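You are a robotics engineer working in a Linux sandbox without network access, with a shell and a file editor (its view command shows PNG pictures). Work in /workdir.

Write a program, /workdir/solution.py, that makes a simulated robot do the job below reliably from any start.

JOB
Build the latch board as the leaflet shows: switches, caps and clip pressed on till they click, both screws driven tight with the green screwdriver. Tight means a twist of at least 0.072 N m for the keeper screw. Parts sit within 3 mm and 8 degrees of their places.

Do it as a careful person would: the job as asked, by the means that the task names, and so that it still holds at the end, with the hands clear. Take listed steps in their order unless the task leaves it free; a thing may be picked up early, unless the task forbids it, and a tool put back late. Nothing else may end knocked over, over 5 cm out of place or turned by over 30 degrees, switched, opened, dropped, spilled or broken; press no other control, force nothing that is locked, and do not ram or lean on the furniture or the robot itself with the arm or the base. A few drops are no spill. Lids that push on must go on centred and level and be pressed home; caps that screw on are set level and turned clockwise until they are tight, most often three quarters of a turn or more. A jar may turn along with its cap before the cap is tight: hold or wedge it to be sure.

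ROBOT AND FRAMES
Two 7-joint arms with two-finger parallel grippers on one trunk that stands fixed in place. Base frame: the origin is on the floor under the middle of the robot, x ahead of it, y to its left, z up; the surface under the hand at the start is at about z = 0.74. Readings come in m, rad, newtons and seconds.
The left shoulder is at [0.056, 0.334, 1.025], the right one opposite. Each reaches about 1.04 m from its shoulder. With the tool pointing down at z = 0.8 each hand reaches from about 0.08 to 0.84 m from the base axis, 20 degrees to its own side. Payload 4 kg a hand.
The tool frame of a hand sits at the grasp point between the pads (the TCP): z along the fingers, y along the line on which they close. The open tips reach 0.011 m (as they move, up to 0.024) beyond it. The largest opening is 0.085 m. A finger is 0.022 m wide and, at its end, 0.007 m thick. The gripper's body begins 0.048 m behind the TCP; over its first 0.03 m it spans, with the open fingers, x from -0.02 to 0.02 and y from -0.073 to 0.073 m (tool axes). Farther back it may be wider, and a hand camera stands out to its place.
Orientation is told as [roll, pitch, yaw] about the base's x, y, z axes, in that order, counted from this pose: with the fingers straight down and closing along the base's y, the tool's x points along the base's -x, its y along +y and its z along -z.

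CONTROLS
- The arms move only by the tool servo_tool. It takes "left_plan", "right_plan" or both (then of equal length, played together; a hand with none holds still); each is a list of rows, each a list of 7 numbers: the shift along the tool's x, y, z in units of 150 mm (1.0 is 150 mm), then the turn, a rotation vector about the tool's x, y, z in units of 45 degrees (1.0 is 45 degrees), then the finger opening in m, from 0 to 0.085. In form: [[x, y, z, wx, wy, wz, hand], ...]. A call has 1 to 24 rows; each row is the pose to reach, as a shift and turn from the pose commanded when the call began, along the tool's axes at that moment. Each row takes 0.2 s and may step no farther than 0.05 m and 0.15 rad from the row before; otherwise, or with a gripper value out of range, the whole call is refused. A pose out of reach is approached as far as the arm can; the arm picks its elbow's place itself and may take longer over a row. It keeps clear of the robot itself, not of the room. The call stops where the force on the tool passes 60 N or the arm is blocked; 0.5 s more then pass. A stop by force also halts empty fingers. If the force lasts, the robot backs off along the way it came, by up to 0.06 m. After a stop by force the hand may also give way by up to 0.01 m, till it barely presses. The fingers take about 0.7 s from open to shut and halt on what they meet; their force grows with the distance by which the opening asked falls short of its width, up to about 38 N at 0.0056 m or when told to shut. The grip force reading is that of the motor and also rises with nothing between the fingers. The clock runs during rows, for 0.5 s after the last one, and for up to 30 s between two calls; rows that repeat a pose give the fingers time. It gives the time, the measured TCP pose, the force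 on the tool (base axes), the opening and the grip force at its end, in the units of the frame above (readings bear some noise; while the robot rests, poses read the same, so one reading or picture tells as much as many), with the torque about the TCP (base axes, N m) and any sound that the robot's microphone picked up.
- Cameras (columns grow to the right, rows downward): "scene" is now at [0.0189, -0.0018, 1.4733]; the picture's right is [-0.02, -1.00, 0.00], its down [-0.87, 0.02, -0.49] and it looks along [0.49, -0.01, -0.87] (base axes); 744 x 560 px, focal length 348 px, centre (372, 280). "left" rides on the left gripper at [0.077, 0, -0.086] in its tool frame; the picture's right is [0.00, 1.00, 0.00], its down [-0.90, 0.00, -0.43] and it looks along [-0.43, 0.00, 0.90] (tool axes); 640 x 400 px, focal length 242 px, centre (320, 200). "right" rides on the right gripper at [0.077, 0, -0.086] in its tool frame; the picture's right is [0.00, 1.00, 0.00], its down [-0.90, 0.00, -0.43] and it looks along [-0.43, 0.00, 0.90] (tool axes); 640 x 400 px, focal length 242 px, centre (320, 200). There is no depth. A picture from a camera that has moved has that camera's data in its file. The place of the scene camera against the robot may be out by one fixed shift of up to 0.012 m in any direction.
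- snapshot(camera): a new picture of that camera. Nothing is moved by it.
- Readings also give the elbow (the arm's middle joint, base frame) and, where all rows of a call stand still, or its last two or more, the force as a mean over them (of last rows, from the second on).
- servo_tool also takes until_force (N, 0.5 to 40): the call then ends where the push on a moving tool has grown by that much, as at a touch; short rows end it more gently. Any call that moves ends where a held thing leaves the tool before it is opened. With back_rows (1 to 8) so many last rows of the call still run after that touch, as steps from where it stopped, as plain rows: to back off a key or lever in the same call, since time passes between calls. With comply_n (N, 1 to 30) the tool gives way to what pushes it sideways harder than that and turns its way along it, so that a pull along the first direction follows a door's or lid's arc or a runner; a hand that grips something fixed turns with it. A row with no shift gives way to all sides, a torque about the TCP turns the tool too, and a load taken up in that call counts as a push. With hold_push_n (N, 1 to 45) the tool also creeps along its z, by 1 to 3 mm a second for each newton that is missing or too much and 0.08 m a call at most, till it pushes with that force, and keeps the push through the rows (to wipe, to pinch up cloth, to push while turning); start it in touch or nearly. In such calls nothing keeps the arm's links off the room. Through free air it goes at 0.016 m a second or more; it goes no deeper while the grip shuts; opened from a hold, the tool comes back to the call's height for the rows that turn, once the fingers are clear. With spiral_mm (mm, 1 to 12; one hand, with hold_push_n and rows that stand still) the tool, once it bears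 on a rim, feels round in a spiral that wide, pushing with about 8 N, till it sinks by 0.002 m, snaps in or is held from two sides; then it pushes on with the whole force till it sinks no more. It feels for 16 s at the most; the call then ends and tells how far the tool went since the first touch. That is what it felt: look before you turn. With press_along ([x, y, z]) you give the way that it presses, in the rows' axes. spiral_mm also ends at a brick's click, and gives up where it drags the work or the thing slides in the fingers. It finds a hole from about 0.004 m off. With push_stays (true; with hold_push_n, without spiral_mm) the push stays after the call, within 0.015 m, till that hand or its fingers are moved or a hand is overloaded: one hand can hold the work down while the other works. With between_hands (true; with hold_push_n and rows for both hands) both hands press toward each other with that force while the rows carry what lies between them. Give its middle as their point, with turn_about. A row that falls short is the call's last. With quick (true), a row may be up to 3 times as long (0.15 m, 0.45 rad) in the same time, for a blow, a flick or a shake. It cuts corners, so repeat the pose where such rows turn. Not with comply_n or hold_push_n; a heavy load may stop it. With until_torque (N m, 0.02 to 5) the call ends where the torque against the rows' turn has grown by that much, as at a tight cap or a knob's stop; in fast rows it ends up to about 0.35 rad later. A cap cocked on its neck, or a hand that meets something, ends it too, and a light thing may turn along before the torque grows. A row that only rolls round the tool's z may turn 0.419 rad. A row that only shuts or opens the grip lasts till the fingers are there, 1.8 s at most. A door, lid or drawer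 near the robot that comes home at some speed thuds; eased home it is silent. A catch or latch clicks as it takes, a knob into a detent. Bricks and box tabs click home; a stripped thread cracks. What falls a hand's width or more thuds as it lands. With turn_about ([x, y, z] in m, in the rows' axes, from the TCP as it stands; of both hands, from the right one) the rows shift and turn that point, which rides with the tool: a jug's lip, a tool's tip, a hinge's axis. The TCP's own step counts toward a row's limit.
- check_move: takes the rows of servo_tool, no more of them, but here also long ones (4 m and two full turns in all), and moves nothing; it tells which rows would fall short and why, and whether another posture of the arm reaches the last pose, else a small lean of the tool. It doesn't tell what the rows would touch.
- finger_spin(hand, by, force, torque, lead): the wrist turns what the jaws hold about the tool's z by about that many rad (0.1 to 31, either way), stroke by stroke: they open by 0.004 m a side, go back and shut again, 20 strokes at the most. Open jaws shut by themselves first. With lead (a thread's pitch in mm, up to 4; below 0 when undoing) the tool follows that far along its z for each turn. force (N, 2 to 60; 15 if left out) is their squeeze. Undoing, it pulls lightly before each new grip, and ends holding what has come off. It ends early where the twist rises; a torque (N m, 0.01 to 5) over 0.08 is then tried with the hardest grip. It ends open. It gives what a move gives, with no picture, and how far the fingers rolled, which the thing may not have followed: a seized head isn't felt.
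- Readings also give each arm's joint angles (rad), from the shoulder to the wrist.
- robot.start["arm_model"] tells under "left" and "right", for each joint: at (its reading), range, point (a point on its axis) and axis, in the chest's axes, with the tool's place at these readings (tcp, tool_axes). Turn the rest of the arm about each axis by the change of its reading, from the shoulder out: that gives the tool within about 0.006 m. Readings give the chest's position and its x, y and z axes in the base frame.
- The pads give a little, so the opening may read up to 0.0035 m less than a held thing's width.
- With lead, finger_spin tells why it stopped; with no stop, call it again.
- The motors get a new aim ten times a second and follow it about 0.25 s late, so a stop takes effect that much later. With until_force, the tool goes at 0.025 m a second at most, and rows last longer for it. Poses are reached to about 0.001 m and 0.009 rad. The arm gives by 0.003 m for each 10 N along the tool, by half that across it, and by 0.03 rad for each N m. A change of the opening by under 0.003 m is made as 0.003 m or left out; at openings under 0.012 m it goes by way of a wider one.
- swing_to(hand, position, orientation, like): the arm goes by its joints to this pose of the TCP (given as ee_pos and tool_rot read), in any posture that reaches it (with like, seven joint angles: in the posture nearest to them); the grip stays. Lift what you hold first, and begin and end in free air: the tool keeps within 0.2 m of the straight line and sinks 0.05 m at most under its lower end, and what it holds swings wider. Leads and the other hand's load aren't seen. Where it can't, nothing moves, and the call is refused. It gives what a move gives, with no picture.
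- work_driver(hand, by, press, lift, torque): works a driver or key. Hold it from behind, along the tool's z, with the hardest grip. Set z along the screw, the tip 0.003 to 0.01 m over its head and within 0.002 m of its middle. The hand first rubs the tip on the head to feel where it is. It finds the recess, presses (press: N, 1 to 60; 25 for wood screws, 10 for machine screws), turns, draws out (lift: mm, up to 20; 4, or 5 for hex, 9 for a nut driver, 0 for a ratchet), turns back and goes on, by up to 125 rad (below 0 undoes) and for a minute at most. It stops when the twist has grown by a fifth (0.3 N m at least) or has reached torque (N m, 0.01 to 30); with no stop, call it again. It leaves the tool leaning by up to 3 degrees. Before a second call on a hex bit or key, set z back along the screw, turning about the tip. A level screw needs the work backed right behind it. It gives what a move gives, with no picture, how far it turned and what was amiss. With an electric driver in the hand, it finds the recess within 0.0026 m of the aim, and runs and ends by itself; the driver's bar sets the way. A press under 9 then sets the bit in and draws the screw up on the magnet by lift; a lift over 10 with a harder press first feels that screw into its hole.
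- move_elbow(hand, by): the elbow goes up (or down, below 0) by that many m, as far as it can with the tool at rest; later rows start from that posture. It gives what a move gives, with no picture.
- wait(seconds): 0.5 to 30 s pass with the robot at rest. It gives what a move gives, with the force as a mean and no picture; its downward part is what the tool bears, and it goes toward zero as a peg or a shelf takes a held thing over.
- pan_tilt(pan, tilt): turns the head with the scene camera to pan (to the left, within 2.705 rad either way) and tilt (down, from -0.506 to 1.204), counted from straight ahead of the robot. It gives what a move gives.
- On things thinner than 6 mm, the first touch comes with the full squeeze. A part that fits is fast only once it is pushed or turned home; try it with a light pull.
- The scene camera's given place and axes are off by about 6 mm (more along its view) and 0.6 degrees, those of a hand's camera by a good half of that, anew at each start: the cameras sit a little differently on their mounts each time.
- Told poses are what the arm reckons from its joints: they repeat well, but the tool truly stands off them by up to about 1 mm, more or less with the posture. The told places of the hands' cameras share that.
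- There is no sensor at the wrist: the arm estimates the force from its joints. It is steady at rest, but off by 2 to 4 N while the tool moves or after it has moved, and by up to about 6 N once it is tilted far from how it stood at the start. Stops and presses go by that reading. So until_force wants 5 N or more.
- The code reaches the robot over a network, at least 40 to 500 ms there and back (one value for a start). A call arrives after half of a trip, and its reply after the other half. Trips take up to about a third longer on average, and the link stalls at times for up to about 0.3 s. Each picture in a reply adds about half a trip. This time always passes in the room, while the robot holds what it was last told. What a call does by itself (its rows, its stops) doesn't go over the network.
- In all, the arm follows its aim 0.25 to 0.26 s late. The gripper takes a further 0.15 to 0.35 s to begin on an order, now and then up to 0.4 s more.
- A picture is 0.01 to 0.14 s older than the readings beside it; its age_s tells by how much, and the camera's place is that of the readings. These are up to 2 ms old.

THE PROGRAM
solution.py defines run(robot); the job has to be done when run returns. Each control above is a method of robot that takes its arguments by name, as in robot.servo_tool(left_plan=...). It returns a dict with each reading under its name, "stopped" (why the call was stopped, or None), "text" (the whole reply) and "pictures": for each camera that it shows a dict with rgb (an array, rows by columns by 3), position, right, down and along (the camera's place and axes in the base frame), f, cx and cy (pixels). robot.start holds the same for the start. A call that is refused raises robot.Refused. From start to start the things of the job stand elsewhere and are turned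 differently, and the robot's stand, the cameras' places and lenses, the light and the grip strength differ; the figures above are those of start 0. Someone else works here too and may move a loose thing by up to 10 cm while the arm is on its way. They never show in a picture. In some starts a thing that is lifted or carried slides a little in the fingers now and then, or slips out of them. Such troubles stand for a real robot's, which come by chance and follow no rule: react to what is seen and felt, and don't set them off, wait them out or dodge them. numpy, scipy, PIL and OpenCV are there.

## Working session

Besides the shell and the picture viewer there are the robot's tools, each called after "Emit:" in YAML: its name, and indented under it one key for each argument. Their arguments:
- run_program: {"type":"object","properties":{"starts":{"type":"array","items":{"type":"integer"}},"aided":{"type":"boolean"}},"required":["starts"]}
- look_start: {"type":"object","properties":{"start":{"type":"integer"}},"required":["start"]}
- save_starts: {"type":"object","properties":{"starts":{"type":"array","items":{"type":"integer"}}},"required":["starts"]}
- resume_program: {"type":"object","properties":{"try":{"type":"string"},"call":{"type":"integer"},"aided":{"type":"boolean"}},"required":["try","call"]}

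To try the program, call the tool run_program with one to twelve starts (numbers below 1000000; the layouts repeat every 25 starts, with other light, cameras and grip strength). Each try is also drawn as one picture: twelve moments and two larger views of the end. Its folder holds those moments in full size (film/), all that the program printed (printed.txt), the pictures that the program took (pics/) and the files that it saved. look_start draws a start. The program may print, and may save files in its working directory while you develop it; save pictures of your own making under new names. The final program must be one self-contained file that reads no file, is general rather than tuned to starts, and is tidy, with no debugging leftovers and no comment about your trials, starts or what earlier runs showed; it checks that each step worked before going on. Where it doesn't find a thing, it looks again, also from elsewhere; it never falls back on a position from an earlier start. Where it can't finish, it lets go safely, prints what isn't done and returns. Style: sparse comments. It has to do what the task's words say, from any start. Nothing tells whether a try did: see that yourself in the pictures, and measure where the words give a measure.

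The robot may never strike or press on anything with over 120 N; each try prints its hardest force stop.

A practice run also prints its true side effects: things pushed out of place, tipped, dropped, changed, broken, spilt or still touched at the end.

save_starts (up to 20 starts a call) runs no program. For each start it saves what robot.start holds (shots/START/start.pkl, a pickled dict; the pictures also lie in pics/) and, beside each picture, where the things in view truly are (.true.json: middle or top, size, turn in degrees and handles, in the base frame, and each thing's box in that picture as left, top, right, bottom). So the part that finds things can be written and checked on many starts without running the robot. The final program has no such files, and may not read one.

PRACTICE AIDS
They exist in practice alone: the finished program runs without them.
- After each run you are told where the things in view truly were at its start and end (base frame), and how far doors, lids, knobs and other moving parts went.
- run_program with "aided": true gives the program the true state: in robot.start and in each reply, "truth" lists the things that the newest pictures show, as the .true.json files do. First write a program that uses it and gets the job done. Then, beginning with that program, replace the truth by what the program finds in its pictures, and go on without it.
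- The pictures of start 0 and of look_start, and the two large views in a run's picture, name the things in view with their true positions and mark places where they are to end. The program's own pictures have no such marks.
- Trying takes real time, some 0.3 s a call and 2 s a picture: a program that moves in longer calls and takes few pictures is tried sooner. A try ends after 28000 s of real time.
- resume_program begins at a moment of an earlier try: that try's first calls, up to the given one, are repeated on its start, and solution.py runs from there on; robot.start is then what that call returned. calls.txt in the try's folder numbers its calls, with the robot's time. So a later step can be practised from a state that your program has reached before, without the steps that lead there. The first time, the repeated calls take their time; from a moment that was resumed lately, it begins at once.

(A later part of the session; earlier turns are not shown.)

```bash
cd /workdir; ls; wc -l src/*.py dev/*.py; cat src/00_head.py src/40_arm.py
```

```text
dev
log.txt
pics
runs
shots
solution.py
src
start0
    60 src/00_head.py
   144 src/10_shapes.py
   121 src/20_fit.py
   115 src/30_models.py
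   181 src/40_arm.py
    60 src/50_kinds.py
   174 src/55_seeing.py
   146 src/60_bench.py
   166 src/65_plan.py
   281 src/70_hands.py
   126 src/80_job.py
   155 src/90_driver.py
    32 dev/base0.py
     7 dev/build.py
    88 dev/dimfit.py
    22 dev/e1.py
    37 dev/e2.py
    33 dev/e3.py
     8 dev/fake.py
    45 dev/fit_all.py
    36 dev/fit_board.py
    23 dev/fit_driver.py
    29 dev/fit_fing.py
    53 dev/fit_parts.py
    14 dev/he.py
     6 dev/lib.py
    11 dev/mont.py
    17 dev/rectparts.py
    13 dev/s1.py
     8 dev/showlog.py
    15 dev/slides.py
    14 dev/sv.py
    21 dev/t_see.py
    18 dev/top.py
    85 dev/trace.py
    22 dev/vw.py
    81 dev/x0.py
    20 dev/x1.py
    29 dev/x10.py
    48 dev/x2.py
    64 dev/x3.py
    47 dev/x4.py
    46 dev/x5.py
    39 dev/x6.py
    21 dev/x7.py
    24 dev/x8.py
    22 dev/x9.py
    23 dev/y1.py
  2850 total
"""Builds the latch board: finds the parts, seats them in the leaflet's order and drives the two screws."""
import contextlib
import functools
import itertools

import cv2
import numpy as np
from scipy import ndimage
from scipy.spatial.transform import Rotation

MM = 0.001
DEG = np.pi / 180
EX, EY, EZ = np.eye(3)


# ---------------------------------------------------------------- poses (4 x 4 matrices)

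def pose(p=(0, 0, 0), R=None):
    T = np.eye(4)
    T[:3, 3] = p
    if R is not None:
        T[:3, :3] = R
    return T


def rot(vector):
    return Rotation.from_rotvec(np.asarray(vector, float)).as_matrix()


def rotvec(R):
    return Rotation.from_matrix(R[:3, :3]).as_rotvec()


def turn(axis, angle):
    return pose(R=rot(np.asarray(axis, float) * angle))


def inv(T):
    return pose(-T[:3, :3].T @ T[:3, 3], T[:3, :3].T)


def apply(T, points):
    return np.asarray(points) @ T[:3, :3].T + T[:3, 3]


def shifted(T, d):
    return pose(T[:3, 3] + d, T[:3, :3])


def unit(v):
    v = np.asarray(v, float)
    return v / np.maximum(np.linalg.norm(v, axis=-1, keepdims=True), 1e-12)


def wrap(angle):
    return (angle + np.pi) % (2 * np.pi) - np.pi


def dist(a, b):
    return float(np.linalg.norm(np.asarray(a) - b))


# ---------------------------------------------------------------- the arms

TABLE = 0.74
UPPER_ARM, FOREARM, HAND = 0.4208, 0.3143, 0.3105


class Trouble(Exception):
    """A step did not work."""


class Dropped(Trouble):
    """What the hand held has left it."""

    def __init__(self, kind, place):
        super().__init__(f"the {kind.name} slipped out")
        self.kind, self.place = kind, np.r_[place[:2], TABLE]


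def facing(yaw, pitch=0.0):
    """Fingers down, then pitched toward the camera's side, then turned about the vertical."""
    return rot(EZ * yaw) @ rot(EY * pitch) @ DOWN


def angle_about(a, b, axis):
    return np.arctan2(np.sum(np.cross(a, b) * axis, -1), np.sum(a * b, -1))


def between(A, B, share):
    return pose(A[:3, 3] + share * (B[:3, 3] - A[:3, 3]), A[:3, :3] @ rot(share * rotvec(inv(A) @ B)))


def line(A, B, step=0.04, swing=0.13):
    n = int(np.ceil(max(dist(A[:3, 3], B[:3, 3]) / step, np.linalg.norm(rotvec(inv(A) @ B)) / swing, 1)))
    return [between(A, B, (k + 1) / n) for k in range(n)]


class Link:
    """The robot, with its newest readings."""

    def __init__(self, robot):
        self.robot, self.readings = robot, dict(robot.start)

    def call(self, control, **arguments):
        try:
            reply = getattr(self.robot, control)(**arguments)
        except self.robot.Refused as refusal:
            raise Trouble(f"{control} was refused: {refusal}")
        self.readings.update(reply)
        return reply


class Arm:
    def __init__(self, link, name):
        self.link, self.name, self.side = link, name, 1 if name == "left" else -1
        joints = link.robot.start["arm_model"][name]["point"]
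        self.shoulder = np.array(joints[1]) + link.robot.start["chest position"]
        self.home = self.reading("joint angles")
        self.mount, self.mat, self.grip = CAMERA, None, WIDE
        self.load, self.width = None, 0.0

    def reading(self, key):
        return np.array(self.link.readings[f"{self.name}_{key}"], float)

    @property
    def T(self):
        return pose(self.reading("ee_pos"), Rotation.from_euler("xyz", self.reading("tool_rot")).as_matrix() @ DOWN)

    @property
    def opening(self):
        return float(self.reading("opening"))

    @property
    def wields(self):
        """Whether it holds the screwdriver from behind."""
        return bool(self.load and self.load.kind is SCREWDRIVER and self.load.T[2, 0] > 0.9)

    def posture(self, T, swivel=20 * DEG):
        """Distance from shoulder to wrist, and the three wrist angles, with the elbow up and out."""
        z = T[..., :3, 2]
        span = T[..., :3, 3] - HAND * z - self.shoulder
        d, u = np.linalg.norm(span, axis=-1, keepdims=True), unit(span)
        up = unit(EZ - u * u[..., 2:])
        bulge = up * np.cos(swivel) + self.side * np.cross(up, u) * np.sin(swivel)
        part = np.clip((d * d + UPPER_ARM ** 2 - FOREARM ** 2) / (2 * d), 0, UPPER_ARM)
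        forearm = unit(span - u * part - bulge * np.sqrt(UPPER_ARM ** 2 - part ** 2))
        hinge = unit(np.cross(forearm, z))
        return (d[..., 0], angle_about(np.cross(bulge, u), hinge, forearm),
                np.arccos(np.clip(np.sum(forearm * z, -1), -1, 1)), angle_about(-hinge, T[..., :3, 1], z))

    def strain(self, T):
        """How awkward a pose is: 0 is easy, and from 1 on it counts as out of reach."""
        d, roll, bend, twist = self.posture(T)
        return np.max([(d - 0.68) / 0.042, (0.33 - d) / 0.05, (np.abs(roll) - 1.5) / 0.6, (0.7 - bend) / 0.25,
                       (bend - 1.6) / 0.3, (np.abs(twist) - 2.4) / 0.6, 0 * d], 0)

    def play(self, poses, grip=None, **options):
        """Runs through the poses. Rows count from the commanded pose, for which the measured one stands in."""
        self.grip = self.grip if grip is None else float(np.clip(grip, 0, WIDE))
        start, poses, reply = self.T, list(poses), None
        while poses:
            steps = [inv(start) @ T for T in poses[:24]]
            rows = [[*map(float, S[:3, 3] / 0.15), *map(float, rotvec(S) / (np.pi / 4)), self.grip] for S in steps]
            reply = self.servo(rows, **options)
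            if reply["stopped"]:
                break
            start, poses = poses[:24][-1], poses[24:]
        return reply

    def servo(self, rows, **options):
        reply = self.link.call("servo_tool", **{f"{self.name}_plan": rows}, **options)
        self.check_load(reply)
        return reply

    def check_load(self, reply):
        if self.load and ("left the tool" in reply["text"] or self.opening < 0.4 * self.width):
            load, self.load = self.load, None
            raise Dropped(load.kind, apply(self.T @ load.T, load.kind.middle))

    def roll(self, angle, about, step=0.4, **options):
        """Rolls round the tool's z through a point in the tool's frame."""
        angles = np.linspace(0, angle, int(np.ceil(abs(angle) / step)) + 1)
        rows = [[0, 0, 0, 0, 0, float(a / (np.pi / 4)), self.grip] for a in angles]
        return self.servo(rows, turn_about=[float(k) for k in about], **options)

    def through(self, *stops, grip=None, rest=0, step=0.04, **options):
        """Goes in straight lines from stop to stop."""
        poses = []
        for A, B in zip((self.T,) + stops, stops):
            poses += line(A, B, step) + [B]
        return self.play(poses[:-1] + poses[-1:] * rest, grip, **options)

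    def route(self, start, goal, twist=None):
        """A straight way on which the hand rolls the way that the last joint allows."""
        za, zb = start[:3, 2], goal[:3, 2]
        tilt = unit(np.cross(za, zb)) * np.arccos(np.clip(za @ zb, -1, 1))
        roll = angle_about(rot(tilt) @ start[:3, 0], goal[:3, 0], zb)

        def way(roll, n):
            return [pose(start[:3, 3] + s * (goal[:3, 3] - start[:3, 3]), rot(s * tilt) @ start[:3, :3] @ rot(s * roll * EZ))
                    for s in np.arange(n + 1) / n]
        twists = np.unwrap(self.posture(np.array(way(roll, 30)))[3])
        twist = twists[0] if twist is None else twist
        roll -= 2 * np.pi * np.round((twists[-1] + twist + wrap(twists[0] - twist) - twists[0]) / (2 * np.pi))
        n = max(dist(start[:3, 3], goal[:3, 3]) / 0.04, np.hypot(roll, np.linalg.norm(tilt)) / 0.14, 1)
        return way(roll, int(np.ceil(n)))[1:]

    def is_at(self, goal, within=0.004, degrees=2.5):
        return dist(self.T[:3, 3], goal[:3, 3]) < within and np.linalg.norm(rotvec(inv(self.T) @ goal)) < degrees * DEG

        return self.play([self.T] * 3, opening)

    def rise(self, by, **options):
        return self.through(shifted(self.T, EZ * by), rest=1, **options)

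    def feel_down(self, to, force=6):
        """Sinks slowly toward a pose; tells whether it met something on the way."""
        return bool(self.through(to, step=2.5 * MM, rest=1, until_force=force)["stopped"])

    def push(self, force, rows=8, **options):
        """Pushes straight down; tells whether something snapped."""
        down = [float(k) for k in -self.T[2, :3]]
        return "heard: snap" in self.play([self.T] * rows, hold_push_n=force, press_along=down, **options)["text"]

    def look(self):
        view = View(self.link.call("snapshot", camera=self.name)["pictures"][self.name], self.T @ self.mount)
        for solid in gripper(self.opening).solids[4:]:
            view.paint(solid, self.T, view.blind)
        view.blind = cv2.dilate(view.blind, np.ones((3, 3), np.uint8))
        return view

    def calibrate(self):
        """Finds where the camera sits on the hand, from the pads at several openings."""
        shots = []
        for opening in (0.055, 0.012, 0.03, WIDE):
            self.play([self.T] * 5, opening)
            picture = self.link.call("snapshot", camera=self.name)["pictures"][self.name]
            shots.append((View(picture, CAMERA), pad_lines(self.opening)))
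        self.mount = fit_mount(shots)
```

```bash
cd /workdir; cat src/70_hands.py
```

```text
# ---------------------------------------------------------------- going about the bench

SAFE = 0.79
SURVEY_HEIGHT = 0.904
SLIDES = [(3, 0, 0), (-3, 0, 0), (0, 0, 3), (0, 0, -3), (3, 0, 3), (-3, 0, -3)]


class Hands:
    """Moves the two arms over the bench, one at a time, and finds, takes and lays down loose parts."""

    def __init__(self, robot):
        self.link, self.bench = Link(robot), Bench()
        self.arms = [Arm(self.link, name) for name in ("left", "right")]
        self.tumbled, self.surveys = set(), 0

    def other(self, arm):
        return self.arms[arm is self.arms[0]]

    def way(self, arm, goal, opening):
        """The easiest way up, across and down to a pose."""
        relief = self.bench.relief() if self.bench.board is not None else None
        load = apply(arm.load.T, arm.load.kind.shape.points[::5]) if arm.load else np.zeros((0, 3))
        body = np.vstack([gripper(opening).corners, load])

        def lifted(T):
            return shifted(T, EZ * max(0, SAFE - apply(T, body)[:, 2].min()))

        def cost(poses):
            strain = np.maximum(arm.strain(np.array(poses)) - max(0.8, *arm.strain(np.array([start, end]))), 0).max()
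            room = min(relief.room(T, opening, load) for T in poses) if relief else 1
            return len(poses) + 200 * strain + 20000 * max(0.006 - room, 0)
        start, end, twist = lifted(arm.T), lifted(goal), arm.side * arm.reading("joint angles")[6]
        poses = [lifted(T) for T in arm.route(start, end, twist)]
        if cost(poses) > len(poses) + 10:
            middle = np.clip((start[:3, 3] + end[:3, 3]) / 2, [0.42, -0.3, 0.84], [0.55, 0.3, 1])
            stops = [pose(middle + [0, y * arm.side, 0], facing(yaw * DEG)) for y in (0, 0.1) for yaw in range(0, 360, 45)]
            poses = min([poses] + [[lifted(T) for T in arm.route(start, stop, twist) + arm.route(stop, end)] for stop in stops],
                        key=cost)
        stops = [arm.T, start] + poses + [end, goal, goal]
        return [T for A, B in zip(stops, stops[1:]) for T in line(A, B, 0.046, 0.146)]

    def travel(self, arm, goal, grip=None, alone=True, within=0.004):
        if alone:
            self.park(self.other(arm))
        if not arm.load and grip is not None and abs(grip - arm.grip) > 0.003 and arm.T[2, 3] < SAFE:
            arm.rise(SAFE - arm.T[2, 3])
        for attempt in range(2):
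            if attempt or arm.reading("joint angles")[5] < 0.1:
                self.regroup(arm)
            reply = arm.play(self.way(arm, goal, arm.opening if grip is None else max(grip, arm.opening)), grip)
            if arm.is_at(goal, within):
                return
        raise Trouble(f"the {arm.name} hand did not arrive: {reply['stopped'] or 'out of reach'}")

    def regroup(self, arm):
        """Brings an arm back to the posture that it began in."""
        x, y, z = arm.T[:3, 3]
        arm.through(pose([min(x, 0.7), y, max(z, 0.85)], arm.T[:3, :3]))
        for stop, end in itertools.product(([min(x, 0.55), y, 0.95], [0.55, 0.3 * arm.side, 1.05]), (0.48, 0.62)):
            arm.through(pose(stop, arm.T[:3, :3]))
            try:
                reply = self.link.call("swing_to", hand=arm.name, position=[end, 0.3 * arm.side, 1.02], orientation=[0, 0, 0],
                                       like=[float(q) for q in arm.home])
            except Trouble:
                continue
            return arm.check_load(reply)

    def park(self, arm):
        place = np.array([0.33, 0.45 * arm.side, 0.95])
        if dist(arm.T[:3, 3], place) > 0.03:
            self.travel(arm, pose(place, facing(60 * DEG * arm.side)), alone=False, within=0.03)

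    def look(self, arm):
        return classify(arm.look(), arm.mat)

    def survey(self):
        """Looks the whole table over, from other places each time."""
        views, shift, yaw = [], (0, 0.05, -0.04)[self.surveys % 3], (0, 90, -60)[self.surveys % 3] * DEG
        self.surveys += 1
        for arm in self.arms:
            own = []
            for x, y in ((0.41, 0.36), (0.56, 0.36), (0.70, 0.36), (0.70, 0.12), (0.56, 0.12), (0.41, 0.12)):
                R = rot(EY * -8 * DEG * (x > 0.6)) @ facing(yaw * arm.side)
                place = [min(x - 0.06 * (1 - np.cos(yaw)), 0.7), (y + shift - 0.05 * np.sin(yaw)) * arm.side, SURVEY_HEIGHT]
                self.travel(arm, pose(place, R), WIDE, within=0.04)
                if arm.mat is None and not own:
                    arm.calibrate()
                own.append(arm.look())
            arm.mat = np.median([mat_colour(view) for view in own], 0)
            views += [classify(view, arm.mat) for view in own]
        self.bench.chart(views, self.tumbled)

    def inspect(self, place, distance, avoid=()):
        """A view of a place from this far off, facing another way than the views to avoid."""
        relief, options = self.bench.relief(), []
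        for arm, yaw, pitch in itertools.product(self.arms, range(0, 360, 30), (0, -15, 15, -30, 30, -45)):
            R = facing(yaw * DEG, pitch * DEG)
            T = pose(place - R @ [CAMERA[0, 3] - 0.13 * distance, 0, CAMERA[2, 3] + distance], R)
            if arm.strain(T) < 0.9:
                alike = sum(max((T @ CAMERA)[:3, 0] @ view.T[:3, 0], 0) for view in avoid)
                options.append(((pitch / 25) ** 2 + arm.strain(T) + np.linalg.norm(T - arm.T) * 0.4 + 4 * alike, arm, T))
        for _, arm, T in sorted(options, key=lambda o: o[0]):
            if relief.room(T, WIDE) > 0.012:
                self.travel(arm, T, WIDE, within=0.02)
                return self.look(arm)
        raise Trouble("a place could not be looked at")

    def note(self, view, kind, near=None, within=1.0):
        kinds = SHINY if kind in SHINY else (kind,)
        self.bench.take_in([p for k in kinds for p in self.bench.spot(view, k, near, within, k in self.tumbled)])

    def known(self, kind):
        return [part for part in self.bench.loose if part.kind is kind]

    def search(self, kind, place, distances):
        """Looks round a place till one more part of this kind is known; tells whether it came to that."""
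        count, views = len(self.known(kind)), []
        for distance in distances:
            with contextlib.suppress(Trouble):
                views.append(self.inspect(place, distance, views))
                self.note(views[-1], kind)
            if len(self.known(kind)) > count:
                return True
        return False

    def find(self, kind, near):
        """The loose part of this kind nearest to a place. If none is known, it is searched for."""
        for afresh in (False, True):
            if afresh and not self.known(kind):
                self.survey()
            for place in self.bench.unexplained(kind)[:4]:
                if not self.known(kind):
                    self.search(kind, place, (0.16 + kind.radius,) * 2)
        if not self.known(kind):
            raise Trouble(f"no {kind.name} was found")
        return min(self.known(kind), key=lambda part: dist(part.place, near) + 10 * max(0.76 - part.score, 0))

    def lose(self, part):
        """Gives up where a part was thought to lie, and looks for it nearby."""
        self.bench.loose = [p for p in self.bench.loose if p is not part]
        self.search(part.kind, part.place, (0.26, 0.2, 0.26))

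    def approach(self, part, transfer):
        """Looks at the part from just before the grasp; tells whether it lies as the plan took it to."""
        arm, relief, poses = transfer.arm, self.bench.relief(), []
        for aside in (-0.025, -0.012, 0, 0.015):
            T = transfer.tool @ pose([aside, 0, -0.04])
            up = max(0.005 - relief.room(T, transfer.opening), 0)
            poses.append((max(arm.strain(shifted(T, EZ * up)), 0.9) + 10 * up + aside, shifted(T, EZ * up)))
        self.travel(arm, min(poses, key=lambda p: p[0])[1], transfer.opening, within=0.015)
        view, kind = self.look(arm), part.kind
        self.bench.loose.remove(part)
        others = len(self.known(kind))
        self.note(view, kind, part.place, 0.13)
        seen = [p for p in self.bench.loose if p.kind is kind and dist(p.place, part.place) < 0.025]
        tracked = track(view, part)
        if tracked.score > max([CREDIBLE] + [p.score + 0.03 for p in seen]):
            self.bench.take_in([tracked])
            seen = [tracked]
        if len(self.known(kind)) == others and not seen:
            self.bench.failed.append(transfer.tool)
            self.lose(part)
        if not seen:
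            return None
        seen = min(seen, key=lambda p: dist(p.place, part.place))
        planned = transfer.tool
        transfer.start = min(turned(seen.T, seen.place, kind.rests[seen.rest][1]),
                             key=lambda T: np.linalg.norm(rotvec(inv(T) @ transfer.start)))
        if not kind.rests[seen.rest][1]:
            transfer.start = pose(transfer.start[:3, 3], (planned @ turn(EX, -transfer.roll) @ inv(transfer.G))[:3, :3])
        room = self.bench.relief(seen).room(transfer.tool, transfer.opening)
        same = dist(planned[:3, 3], transfer.tool[:3, 3]) < 0.008 and np.linalg.norm(rotvec(inv(planned) @ transfer.tool)) < 0.2
        return seen if same and room > -1.5 * MM and arm.strain(transfer.tool) < 1.1 else None

    def pick(self, part, transfer):
        arm, grip, T = transfer.arm, transfer.grip, transfer.tool
        arm.through(shifted(T, EZ * max(arm.T[2, 3] - T[2, 3], 0.02)), shifted(T, EZ * 0.018), shifted(T, EZ * 0.005), rest=1)
        touched = arm.feel_down(shifted(T, -EZ * 5 * MM))
        level = apply(arm.T, gripper(arm.opening).corners)[:, 2].min() - TABLE
        if level > apply(T, gripper(arm.opening).corners)[:, 2].min() - TABLE + 2.5 * MM:
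            raise Trouble(f"the fingers met something beside the {part.kind.name}")
        level *= touched and abs(level) < 2 * MM
        arm.play([shifted(arm.T, EZ * (T[2, 3] + level - arm.T[2, 3]))] * 4, 0.0)
        if not -3.5 * MM < arm.opening - grip.width < 4 * MM:
            arm.set_grip(transfer.opening)
            raise Trouble(f"the fingers did not close on the {part.kind.name} as they should")
        self.bench.loose.remove(part)
        held = inv(arm.T) @ shifted(transfer.start, EZ * level)
        pinch, axis = apply(held, grip.point), held[:3, :3] @ grip.axis
        square = rot(np.cross(axis, EY * np.sign(axis[1])))
        arm.load = Part(part.kind, part.rest, pose(pinch * [1, 0, 1], square) @ pose(-pinch) @ held, part.score)
        arm.width = arm.opening
        arm.rise(0.05)

    def measure_hold(self, arm, view):
        """Finds the held part in the hand's own picture; tells how far it is from where it was thought to be."""
        load, R = arm.load, arm.T[:3, :3]
        freedom = slack([2, 1, 1], [0.3, 1, 0.3]) if load.kind is SCREWDRIVER else slack([1, 1.5, 0.4], [0.3, 0.7, 1])
        before, sight = load.place, unit(load.place - CAMERA[:3, 3])
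        load.T = inv(arm.T) @ fit_from(SLIDES, load.kind.shape, arm.T @ load.T, [view], freedom, R, R @ sight)[0]
        return float(np.linalg.norm(np.cross(load.place - before, sight) * [0, 1, 0]))

    def let_go(self, arm, lift=0.04):
        load, arm.load = arm.load, None
        arm.set_grip(arm.opening + RELEASE)
        T = arm.T @ load.T
        arm.rise(lift)
        return T

    def lay_down(self, arm, goal, rest):
        """Lays the held part on the table, as near to this pose as its hold allows."""
        load = arm.load
        T = goal @ inv(load.T)
        self.travel(arm, shifted(T, EZ * 0.008))
        if arm.feel_down(shifted(T, -EZ * 4 * MM)):
            arm.rise(0.5 * MM)
        self.let_go(arm)
        self.bench.loose.append(Part(load.kind, rest, goal, load.score))

    def shove(self, part, seats):
        arm, poses = plan_shove(self.bench, self.arms, part, seats)
        self.travel(arm, shifted(poses[0], EZ * 0.012), 0.0)
        if not arm.feel_down(poses[0]):
            arm.play(poses[1:] + poses[-1:], until_force=12)
        arm.through(shifted(arm.T, EZ * 0.03 - 0.1 * (poses[-1] - poses[0])[:3, 3]))
        self.lose(part)

    def take(self, kind, seats, last=None):
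        """Gets a part of this kind into a hand, held so that it can go to one of the seats. Gives the transfer."""
        for _ in range(14):
            part = self.find(kind, seats[0][:3, 3])
            transfer = plan(self.bench, self.arms, part, seats, last)
            if transfer is None:
                self.shove(part, seats)
                continue
            try:
                part = self.approach(part, transfer)
                if part is None:
                    continue
                self.pick(part, transfer)
            except Trouble as trouble:
                self.bench.failed += [] if isinstance(trouble, Dropped) else [transfer.tool]
                raise
            if transfer.rest == SEAT:
                return transfer
            if kind not in SHINY:
                self.measure_hold(transfer.arm, transfer.arm.look())
            self.lay_down(transfer.arm, transfer.goal, transfer.rest)
        raise Trouble(f"the {kind.name} could not be taken")

    def set_aside(self, arm):
        """Lays the held part on a free spot."""
        load, spot = arm.load, self.bench.free_spot(arm.load.kind)
        goals = [load.kind.lying(load.rest, *spot[:2], yaw * DEG) for yaw in range(0, 360, 15)]
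        self.lay_down(arm, min(goals, key=lambda P: arm.strain(P @ inv(load.T))), load.rest)

    def recover(self, trouble):
        """Gets the hands clear after a trouble, and looks for what fell."""
        for arm in self.arms:
            if arm.T[2, 3] < SAFE:
                arm.rise(0.03)
            if arm.load and not arm.wields:
                self.set_aside(arm)
        if isinstance(trouble, Dropped):
            self.tumbled.add(trouble.kind)
            self.search(trouble.kind, trouble.place, (0.26, 0.2, 0.26))

    def insist(self, step, *arguments, tries=8):
        """Does a step, and again after each trouble."""
        trouble = None
        for _ in range(tries):
            try:
                if trouble:
                    self.recover(trouble)
                return step(*arguments)
            except Trouble as new:
                trouble = new
                print(f"trouble: {trouble}")
        raise trouble
```

```bash
cd /workdir; cat src/80_job.py src/90_driver.py
```

```text
# ---------------------------------------------------------------- seating the parts

class Seat:
    """A part's place on the board. entry: how far above it (mm) the part first meets its posts;
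    leeway: how far above it the part may come to a stop and still be on them."""

    def __init__(self, kind, local, entry, leeway, clicks=False):
        self.kind, self.local, self.entry, self.leeway, self.clicks = kind, local, entry * MM, leeway * MM, clicks
        self.regrasps = 0

    def places(self, board):
        T = shifted(board @ self.local, EZ * 3.5 * MM * (self.kind is RETURN_SPRING))
        return turned(T, T[:3, 3], 0 if self.kind is KEEPER_SCREW else self.kind.rests[0][1])


def leaflet():
    switches = (BLACK_SWITCH, -58), (RED_SWITCH, 0), (GREY_SWITCH, 58)
    return ([Seat(kind, at(x, 30), 6.6, 3.5, True) for kind, x in switches]
            + [Seat(CAM_LEVER, at(x, y), 15, 2.5) for x, y in POSTS[:2]] + [Seat(LATCH_SLIDE, at(0, -30), 15, 2.5)]
            + [Seat(PUSH_CAP, at(x, y, 9), 6, 3.5, True) for x, y in POSTS]
            + [Seat(WIRE_CLIP, at(72, 0), 5, 3, True), Seat(RETURN_SPRING, at(84, -30, 4.9), 4, 3)]
            + [Seat(KEEPER_BAR, BAR_SEAT, 0, 3)] + [Seat(KEEPER_SCREW, at(x, 30, 24), 11, 1.5) for x in (-94, 94)])


BAR_SEAT = at(0, 30, 11)
PROBES = [(0, 0), (1.3, 0), (-1.3, 0), (0.7, 1.2), (0.7, -1.2), (2.6, 0), (-0.7, 1.2), (-0.7, -1.2), (-2.6, 0)]


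class Fitter(Hands):
    """Puts the parts on the board."""

    def on_board(self, but=None):
        return [(shape, self.bench.board @ local) for shape, local in self.bench.seated if local is not but]

    def measure_board(self, view, about, others=()):
        T, found = fit(BOARD, self.bench.board, [view], slack([1.5, 1.5, 0.3], [0.02, 0.02, 0.5]),
                       others=list(others) + self.on_board(), about=about)
        if found > 0.2:
            self.bench.board = T
        return found

    def hover(self, arm, seat, local):
        """Brings the held part over its seat and measures both. Gives the view and the hand's pose at the seat."""
        self.travel(arm, shifted(self.bench.board @ local @ inv(arm.load.T), EZ * (seat.entry + 6 * MM)))
        view = arm.look()
        if seat.kind is not RETURN_SPRING and self.measure_hold(arm, view) > 1.5 * MM and seat.regrasps < 2:
            seat.regrasps += 1
            raise Trouble(f"the {seat.kind.name} slid in the fingers")
        self.measure_board(view, (self.bench.board @ local)[:3, 3], [(seat.kind.shape, arm.T @ arm.load.T)])
        return view, self.bench.board @ local @ inv(arm.load.T)

    def thread_bar(self, arm, seat, view, T):
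        """Feels a screw into the loose bar's hole and draws the bar over the post. Gives the corrected seat pose."""
        board = self.bench.board
        mouth = apply(board, seat.local[:3, 3] - EZ * 5 * MM)
        bar, _ = fit(BAR, board @ BAR_SEAT, [view], slack([2, 2, 0.2], [0.05, 0.05, 1]), about=mouth,
                     others=[(SCREW, arm.T @ arm.load.T)], reaches=(10, 8, 6, 4, 3, 2, 1.5))
        aside = (apply(bar @ inv(board @ BAR_SEAT), mouth) - mouth) * [1, 1, 0]
        ahead, across = unit(T[:3, 2] * [1, 1, 0]), T[:3, 1]
        for a, b in PROBES:
            P = shifted(T, (a * ahead + b * across) * MM)
            arm.through(shifted(arm.T, EZ * max(P[2, 3] + 0.014 - arm.T[2, 3], 0)), shifted(P, aside + EZ * 0.014), rest=1)
            arm.feel_down(shifted(P, aside + EZ * 0.005), 5)
            if arm.T[2, 3] - P[2, 3] < 0.007:
                arm.through(shifted(P, EZ * 0.006), step=2 * MM, rest=1)
                return P
        raise Trouble("the screw did not find the bar's hole")

    def insert(self, arm, seat, goal):
        """Lowers the held part onto its posts. Tells whether it snapped home."""
        kind, local = seat.kind, inv(self.bench.board) @ goal
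        for _ in range(3):
            view, T = self.hover(arm, seat, local)
            if kind is KEEPER_SCREW:
                T = self.thread_bar(arm, seat, view, T)
            else:
                arm.through(shifted(T, EZ * (seat.entry + 2 * MM)), rest=1)
            arm.feel_down(shifted(T, -EZ * (0 if kind is RETURN_SPRING else 2 * MM)))
            snapped = arm.T[2, 3] - T[2, 3] > seat.leeway and arm.push(5 if kind is KEEPER_SCREW else 10, 3, spiral_mm=3)
            if snapped or arm.T[2, 3] - T[2, 3] < max(seat.leeway, 0.35 * seat.entry * (kind is not KEEPER_SCREW)):
                if seat.clicks and kind.shape is not SWITCH and not snapped:
                    snapped = arm.push(28)
                    arm.rise(MM)
                return snapped
            arm.rise(seat.entry + 0.008)
        raise Trouble(f"the {kind.name} would not go onto its seat")

    def press(self, arm, seat, R, forces):
        """Presses on a part with the shut fingertips; tells whether it snapped."""
        top = apply(self.bench.board @ seat.local, EZ * seat.kind.shape.corners[:, 2].max())
        tips = np.vstack([gripper(0).solids[k].rings[-1] for k in (5, 9)]) @ R.T
        T = pose(top - tips[tips[:, 2] < tips[:, 2].min() + 0.5 * MM].mean(0), R)
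        arm.through(shifted(T, EZ * 0.025), rest=2, grip=0.0)
        arm.through(shifted(T, EZ * 0.008), rest=2)
        arm.feel_down(shifted(T, -EZ * 3 * MM))
        snapped = any(arm.push(force) for force in forces)
        arm.through(shifted(T, EZ * 0.04), rest=1, grip=0.035)
        return snapped

    def verify(self, view, seat):
        """How far the part shows to be from its seat; None if it does not show there."""
        kind, P = seat.kind, self.bench.board @ seat.local
        self.measure_board(view, P[:3, 3], [(kind.shape, P)])
        P = self.bench.board @ seat.local
        T, found = fit_from([(0, 0, 3), (0, 0, 6)], kind.shape, P, [view], slack([1.5, 1.5, 0.5], [1, 1, 2]), P[:3, :3],
                            unit(P[:3, 3] - view.eye), self.on_board(seat.local))
        if looks_like(view, kind, P if kind in SHINY else T) and found > 0.25:
            return 0.0 if kind is RETURN_SPRING else dist(apply(T, kind.middle), apply(P, kind.middle))
        return None

    def install(self, seat):
        transfer = self.take(seat.kind, seat.places(self.bench.board))
        arm = transfer.arm
        snapped = self.insert(arm, seat, transfer.goal)
        R = arm.T[:3, :3]
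        self.let_go(arm, 0.035)
        if seat.clicks and not snapped:
            self.verify(self.look(arm), seat)
            snapped = self.press(arm, seat, R, (30, 38, 45))
        off = self.verify(self.look(arm), seat)
        if off is None or off > 2.5 * MM or seat.clicks and not snapped:
            print("CHECK", seat.kind.name, off, snapped)
        self.bench.failed = []
        self.bench.seated.append((seat.kind.shape, seat.local))


# ---------------------------------------------------------------- driving the screws

TIP = np.array([108, 0, 0]) * MM
STROKE = 1.5 * np.pi
BEHIND = [pose([-0.05, 0, 0], np.c_[s * EY, s * EZ, EX]) for s in (1, -1)]
NECK = pose([-0.006, 0, 0.002], np.c_[EX, -EY, -EZ])


def exchange(giver):
    """Where the driver passes between the hand at its neck and the hand behind it."""
    x, z = unit([0, giver.side, -1]), unit([0, giver.side, 1])
    return pose([0.48, 0, 0.89], np.c_[x, np.cross(z, x), z])


def stance(arm, place, tip):
    """How the hand stands as a stroke begins at this place, and its lean, which is no more than the reach asks."""
    across = np.cross(-EZ, unit((place - arm.shoulder) * [1, 1, 0]))
    for lean in np.arange(0, 25, 0.5) * DEG:
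        R = rot(across * lean) @ DOWN
        reach, _, _, twist = arm.posture(pose(place + 0.012 * EZ - R @ tip, R))
        if reach < 0.712:
            break
    return R @ rot(-EZ * (twist + STROKE / 2 + 0.2)), lean


def meets_torque(reply):
    return "torque grew" in reply["text"]


class Job(Fitter):
    """Adds the work with the screwdriver."""

    def __init__(self, robot):
        super().__init__(robot)
        self.driver_home = None

    def measure_driver(self, arm):
        """Finds the driver in a hand, with the cameras of both."""
        views = [a.look() for a in self.arms]
        hands = [(gripper(a.opening), a.T) for a in self.arms]
        T, found = fit(DRIVER, arm.T @ arm.load.T, views, slack([3, 0.5, 3], [0.5, 3, 0.5]), arm.T[:3, :3], hands,
                       reaches=(8, 6, 4, 3, 2, 1.5), about=arm.T[:3, 3])
        arm.load.T = inv(arm.T) @ T
        return found

    def hand_over(self, giver):
        """Passes the driver from a grip at its neck to one from behind, or back."""
        taker, back = self.other(giver), giver.wields
        D = exchange(taker if back else giver)
        self.travel(giver, D @ inv(giver.load.T))
        G = NECK if back else min(BEHIND, key=lambda G: taker.strain(D @ G))
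        self.travel(taker, D @ G @ pose([0.04, 0, -0.05] if back else [0, 0, -0.075]), 0.055, alone=False)
        self.measure_driver(giver)
        D = giver.T @ giver.load.T
        if taker.through(D @ G @ pose([0, 0, -0.04]), D @ G, step=0.005, rest=1, until_force=12)["stopped"]:
            taker.through(taker.T @ pose([0, 0, -0.07]))
            raise Trouble("the second hand met the screwdriver too soon")
        taker.play([taker.T] * 5, 0.0)
        if not 0.02 < taker.opening < 0.036:
            taker.set_grip(0.055)
            taker.through(taker.T @ pose([0, 0, -0.07]))
            raise Trouble("the second hand did not close on the screwdriver")
        held = inv(taker.T) @ D
        held[1, 3] = 0
        giver.load, taker.load, taker.width = None, Part(SCREWDRIVER, 0, held, 1), taker.opening
        giver.set_grip(0.055)
        giver.through(giver.T @ pose([0, 0, -0.03]), giver.T @ pose([0, 0, -0.075] if back else [0.04, 0, -0.05]), rest=1)
        self.measure_driver(taker)

    def put_driver_down(self):
        for arm in self.arms:
            if arm.wields:
                self.hand_over(arm)
        for arm in self.arms:
            if arm.load and arm.strain(self.driver_home @ inv(arm.load.T)) < 0.9:
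                self.lay_down(arm, self.driver_home, 0)
            elif arm.load:
                self.set_aside(arm)

    def fetch_driver(self, arm):
        if not arm.wields:
            self.put_driver_down()
            giver = self.other(arm)
            self.take(SCREWDRIVER, [exchange(giver)], giver)
            self.measure_hold(giver, giver.look())
            self.hand_over(giver)

    def return_driver(self):
        self.put_driver_down()
        home = apply(self.driver_home, SCREWDRIVER.middle)
        for _ in range(3):
            self.lose(self.find(SCREWDRIVER, home))
            driver = self.find(SCREWDRIVER, home)
            if dist(driver.place, home) < 0.02 and driver.T[:3, 0] @ self.driver_home[:3, 0] > np.cos(12 * DEG):
                return
            self.lay_down(self.take(SCREWDRIVER, [self.driver_home]).arm, self.driver_home, 0)
        raise Trouble("the screwdriver would not stay in its place")

    def head(self, seat):
        return apply(self.bench.board @ seat.local, EZ * 4.2 * MM)

    def aim(self, arm, seat, R):
        """Brings the tip over a screw and measures both. Gives the hand's pose with the tip on the head."""
        def on_head():
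            return pose(self.head(seat) - R @ apply(arm.load.T, TIP), R)
        if arm.is_at(on_head(), 0.02, 10):
            arm.through(shifted(on_head(), EZ * 0.006), rest=1)
        else:
            self.travel(arm, shifted(on_head(), EZ * 0.01))
        view = arm.look()
        self.measure_hold(arm, view)
        self.measure_board(view, self.head(seat), [(DRIVER, arm.T @ arm.load.T)])
        return on_head()

    def drive(self, seat):
        """Turns a screw in, stroke by stroke, till it is tight."""
        leans = {arm: stance(arm, self.head(seat), 0.158 * EZ)[1] for arm in self.arms}
        arm = min(self.arms, key=lambda a: max(leans[a], 3 * DEG) - DEG * a.wields)
        self.fetch_driver(arm)
        R = stance(arm, self.head(seat), apply(arm.load.T, TIP))[0]
        for stroke in range(20):
            T, tip = self.aim(arm, seat, R), apply(arm.load.T, TIP)
            arm.through(shifted(T, EZ * 0.003), rest=1)
            arm.feel_down(shifted(T, -EZ * 0.01), 5)
            tight = all(meets_torque(arm.roll(angle, tip, step, hold_push_n=10, until_torque=torque))
                        for angle, step, torque in ((STROKE, 0.21, 0.3), (0.8, 0.08, 0.22)))
            offset = apply(arm.T, tip) - self.head(seat)
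            self.report(stroke, offset, tight)
            if tight:
                arm.roll(-0.1, tip)
            arm.rise(0.012 - min(offset[2], 0), step=0.004)
            if tight and offset[2] < -2.5 * MM:
                return arm.rise(0.02)
            arm.roll(0.4 - (angle_about(R[:, 0], arm.T[:3, 0], R[:, 2]) + 0.4) % (2 * np.pi), tip)
        raise Trouble("the screw did not come tight")

    def report(self, *a):
        pass


def run(robot):
    job = Job(robot)
    job.survey()
    seats = leaflet()
    for seat in seats:
        job.insist(job.install, seat)
    job.lose(job.find(SCREWDRIVER, EX))
    job.driver_home = job.find(SCREWDRIVER, EX).T
    for seat in seats[-2:]:
        job.insist(job.drive, seat)
    job.insist(job.return_driver)
    for arm in job.arms:
        job.park(arm)
```

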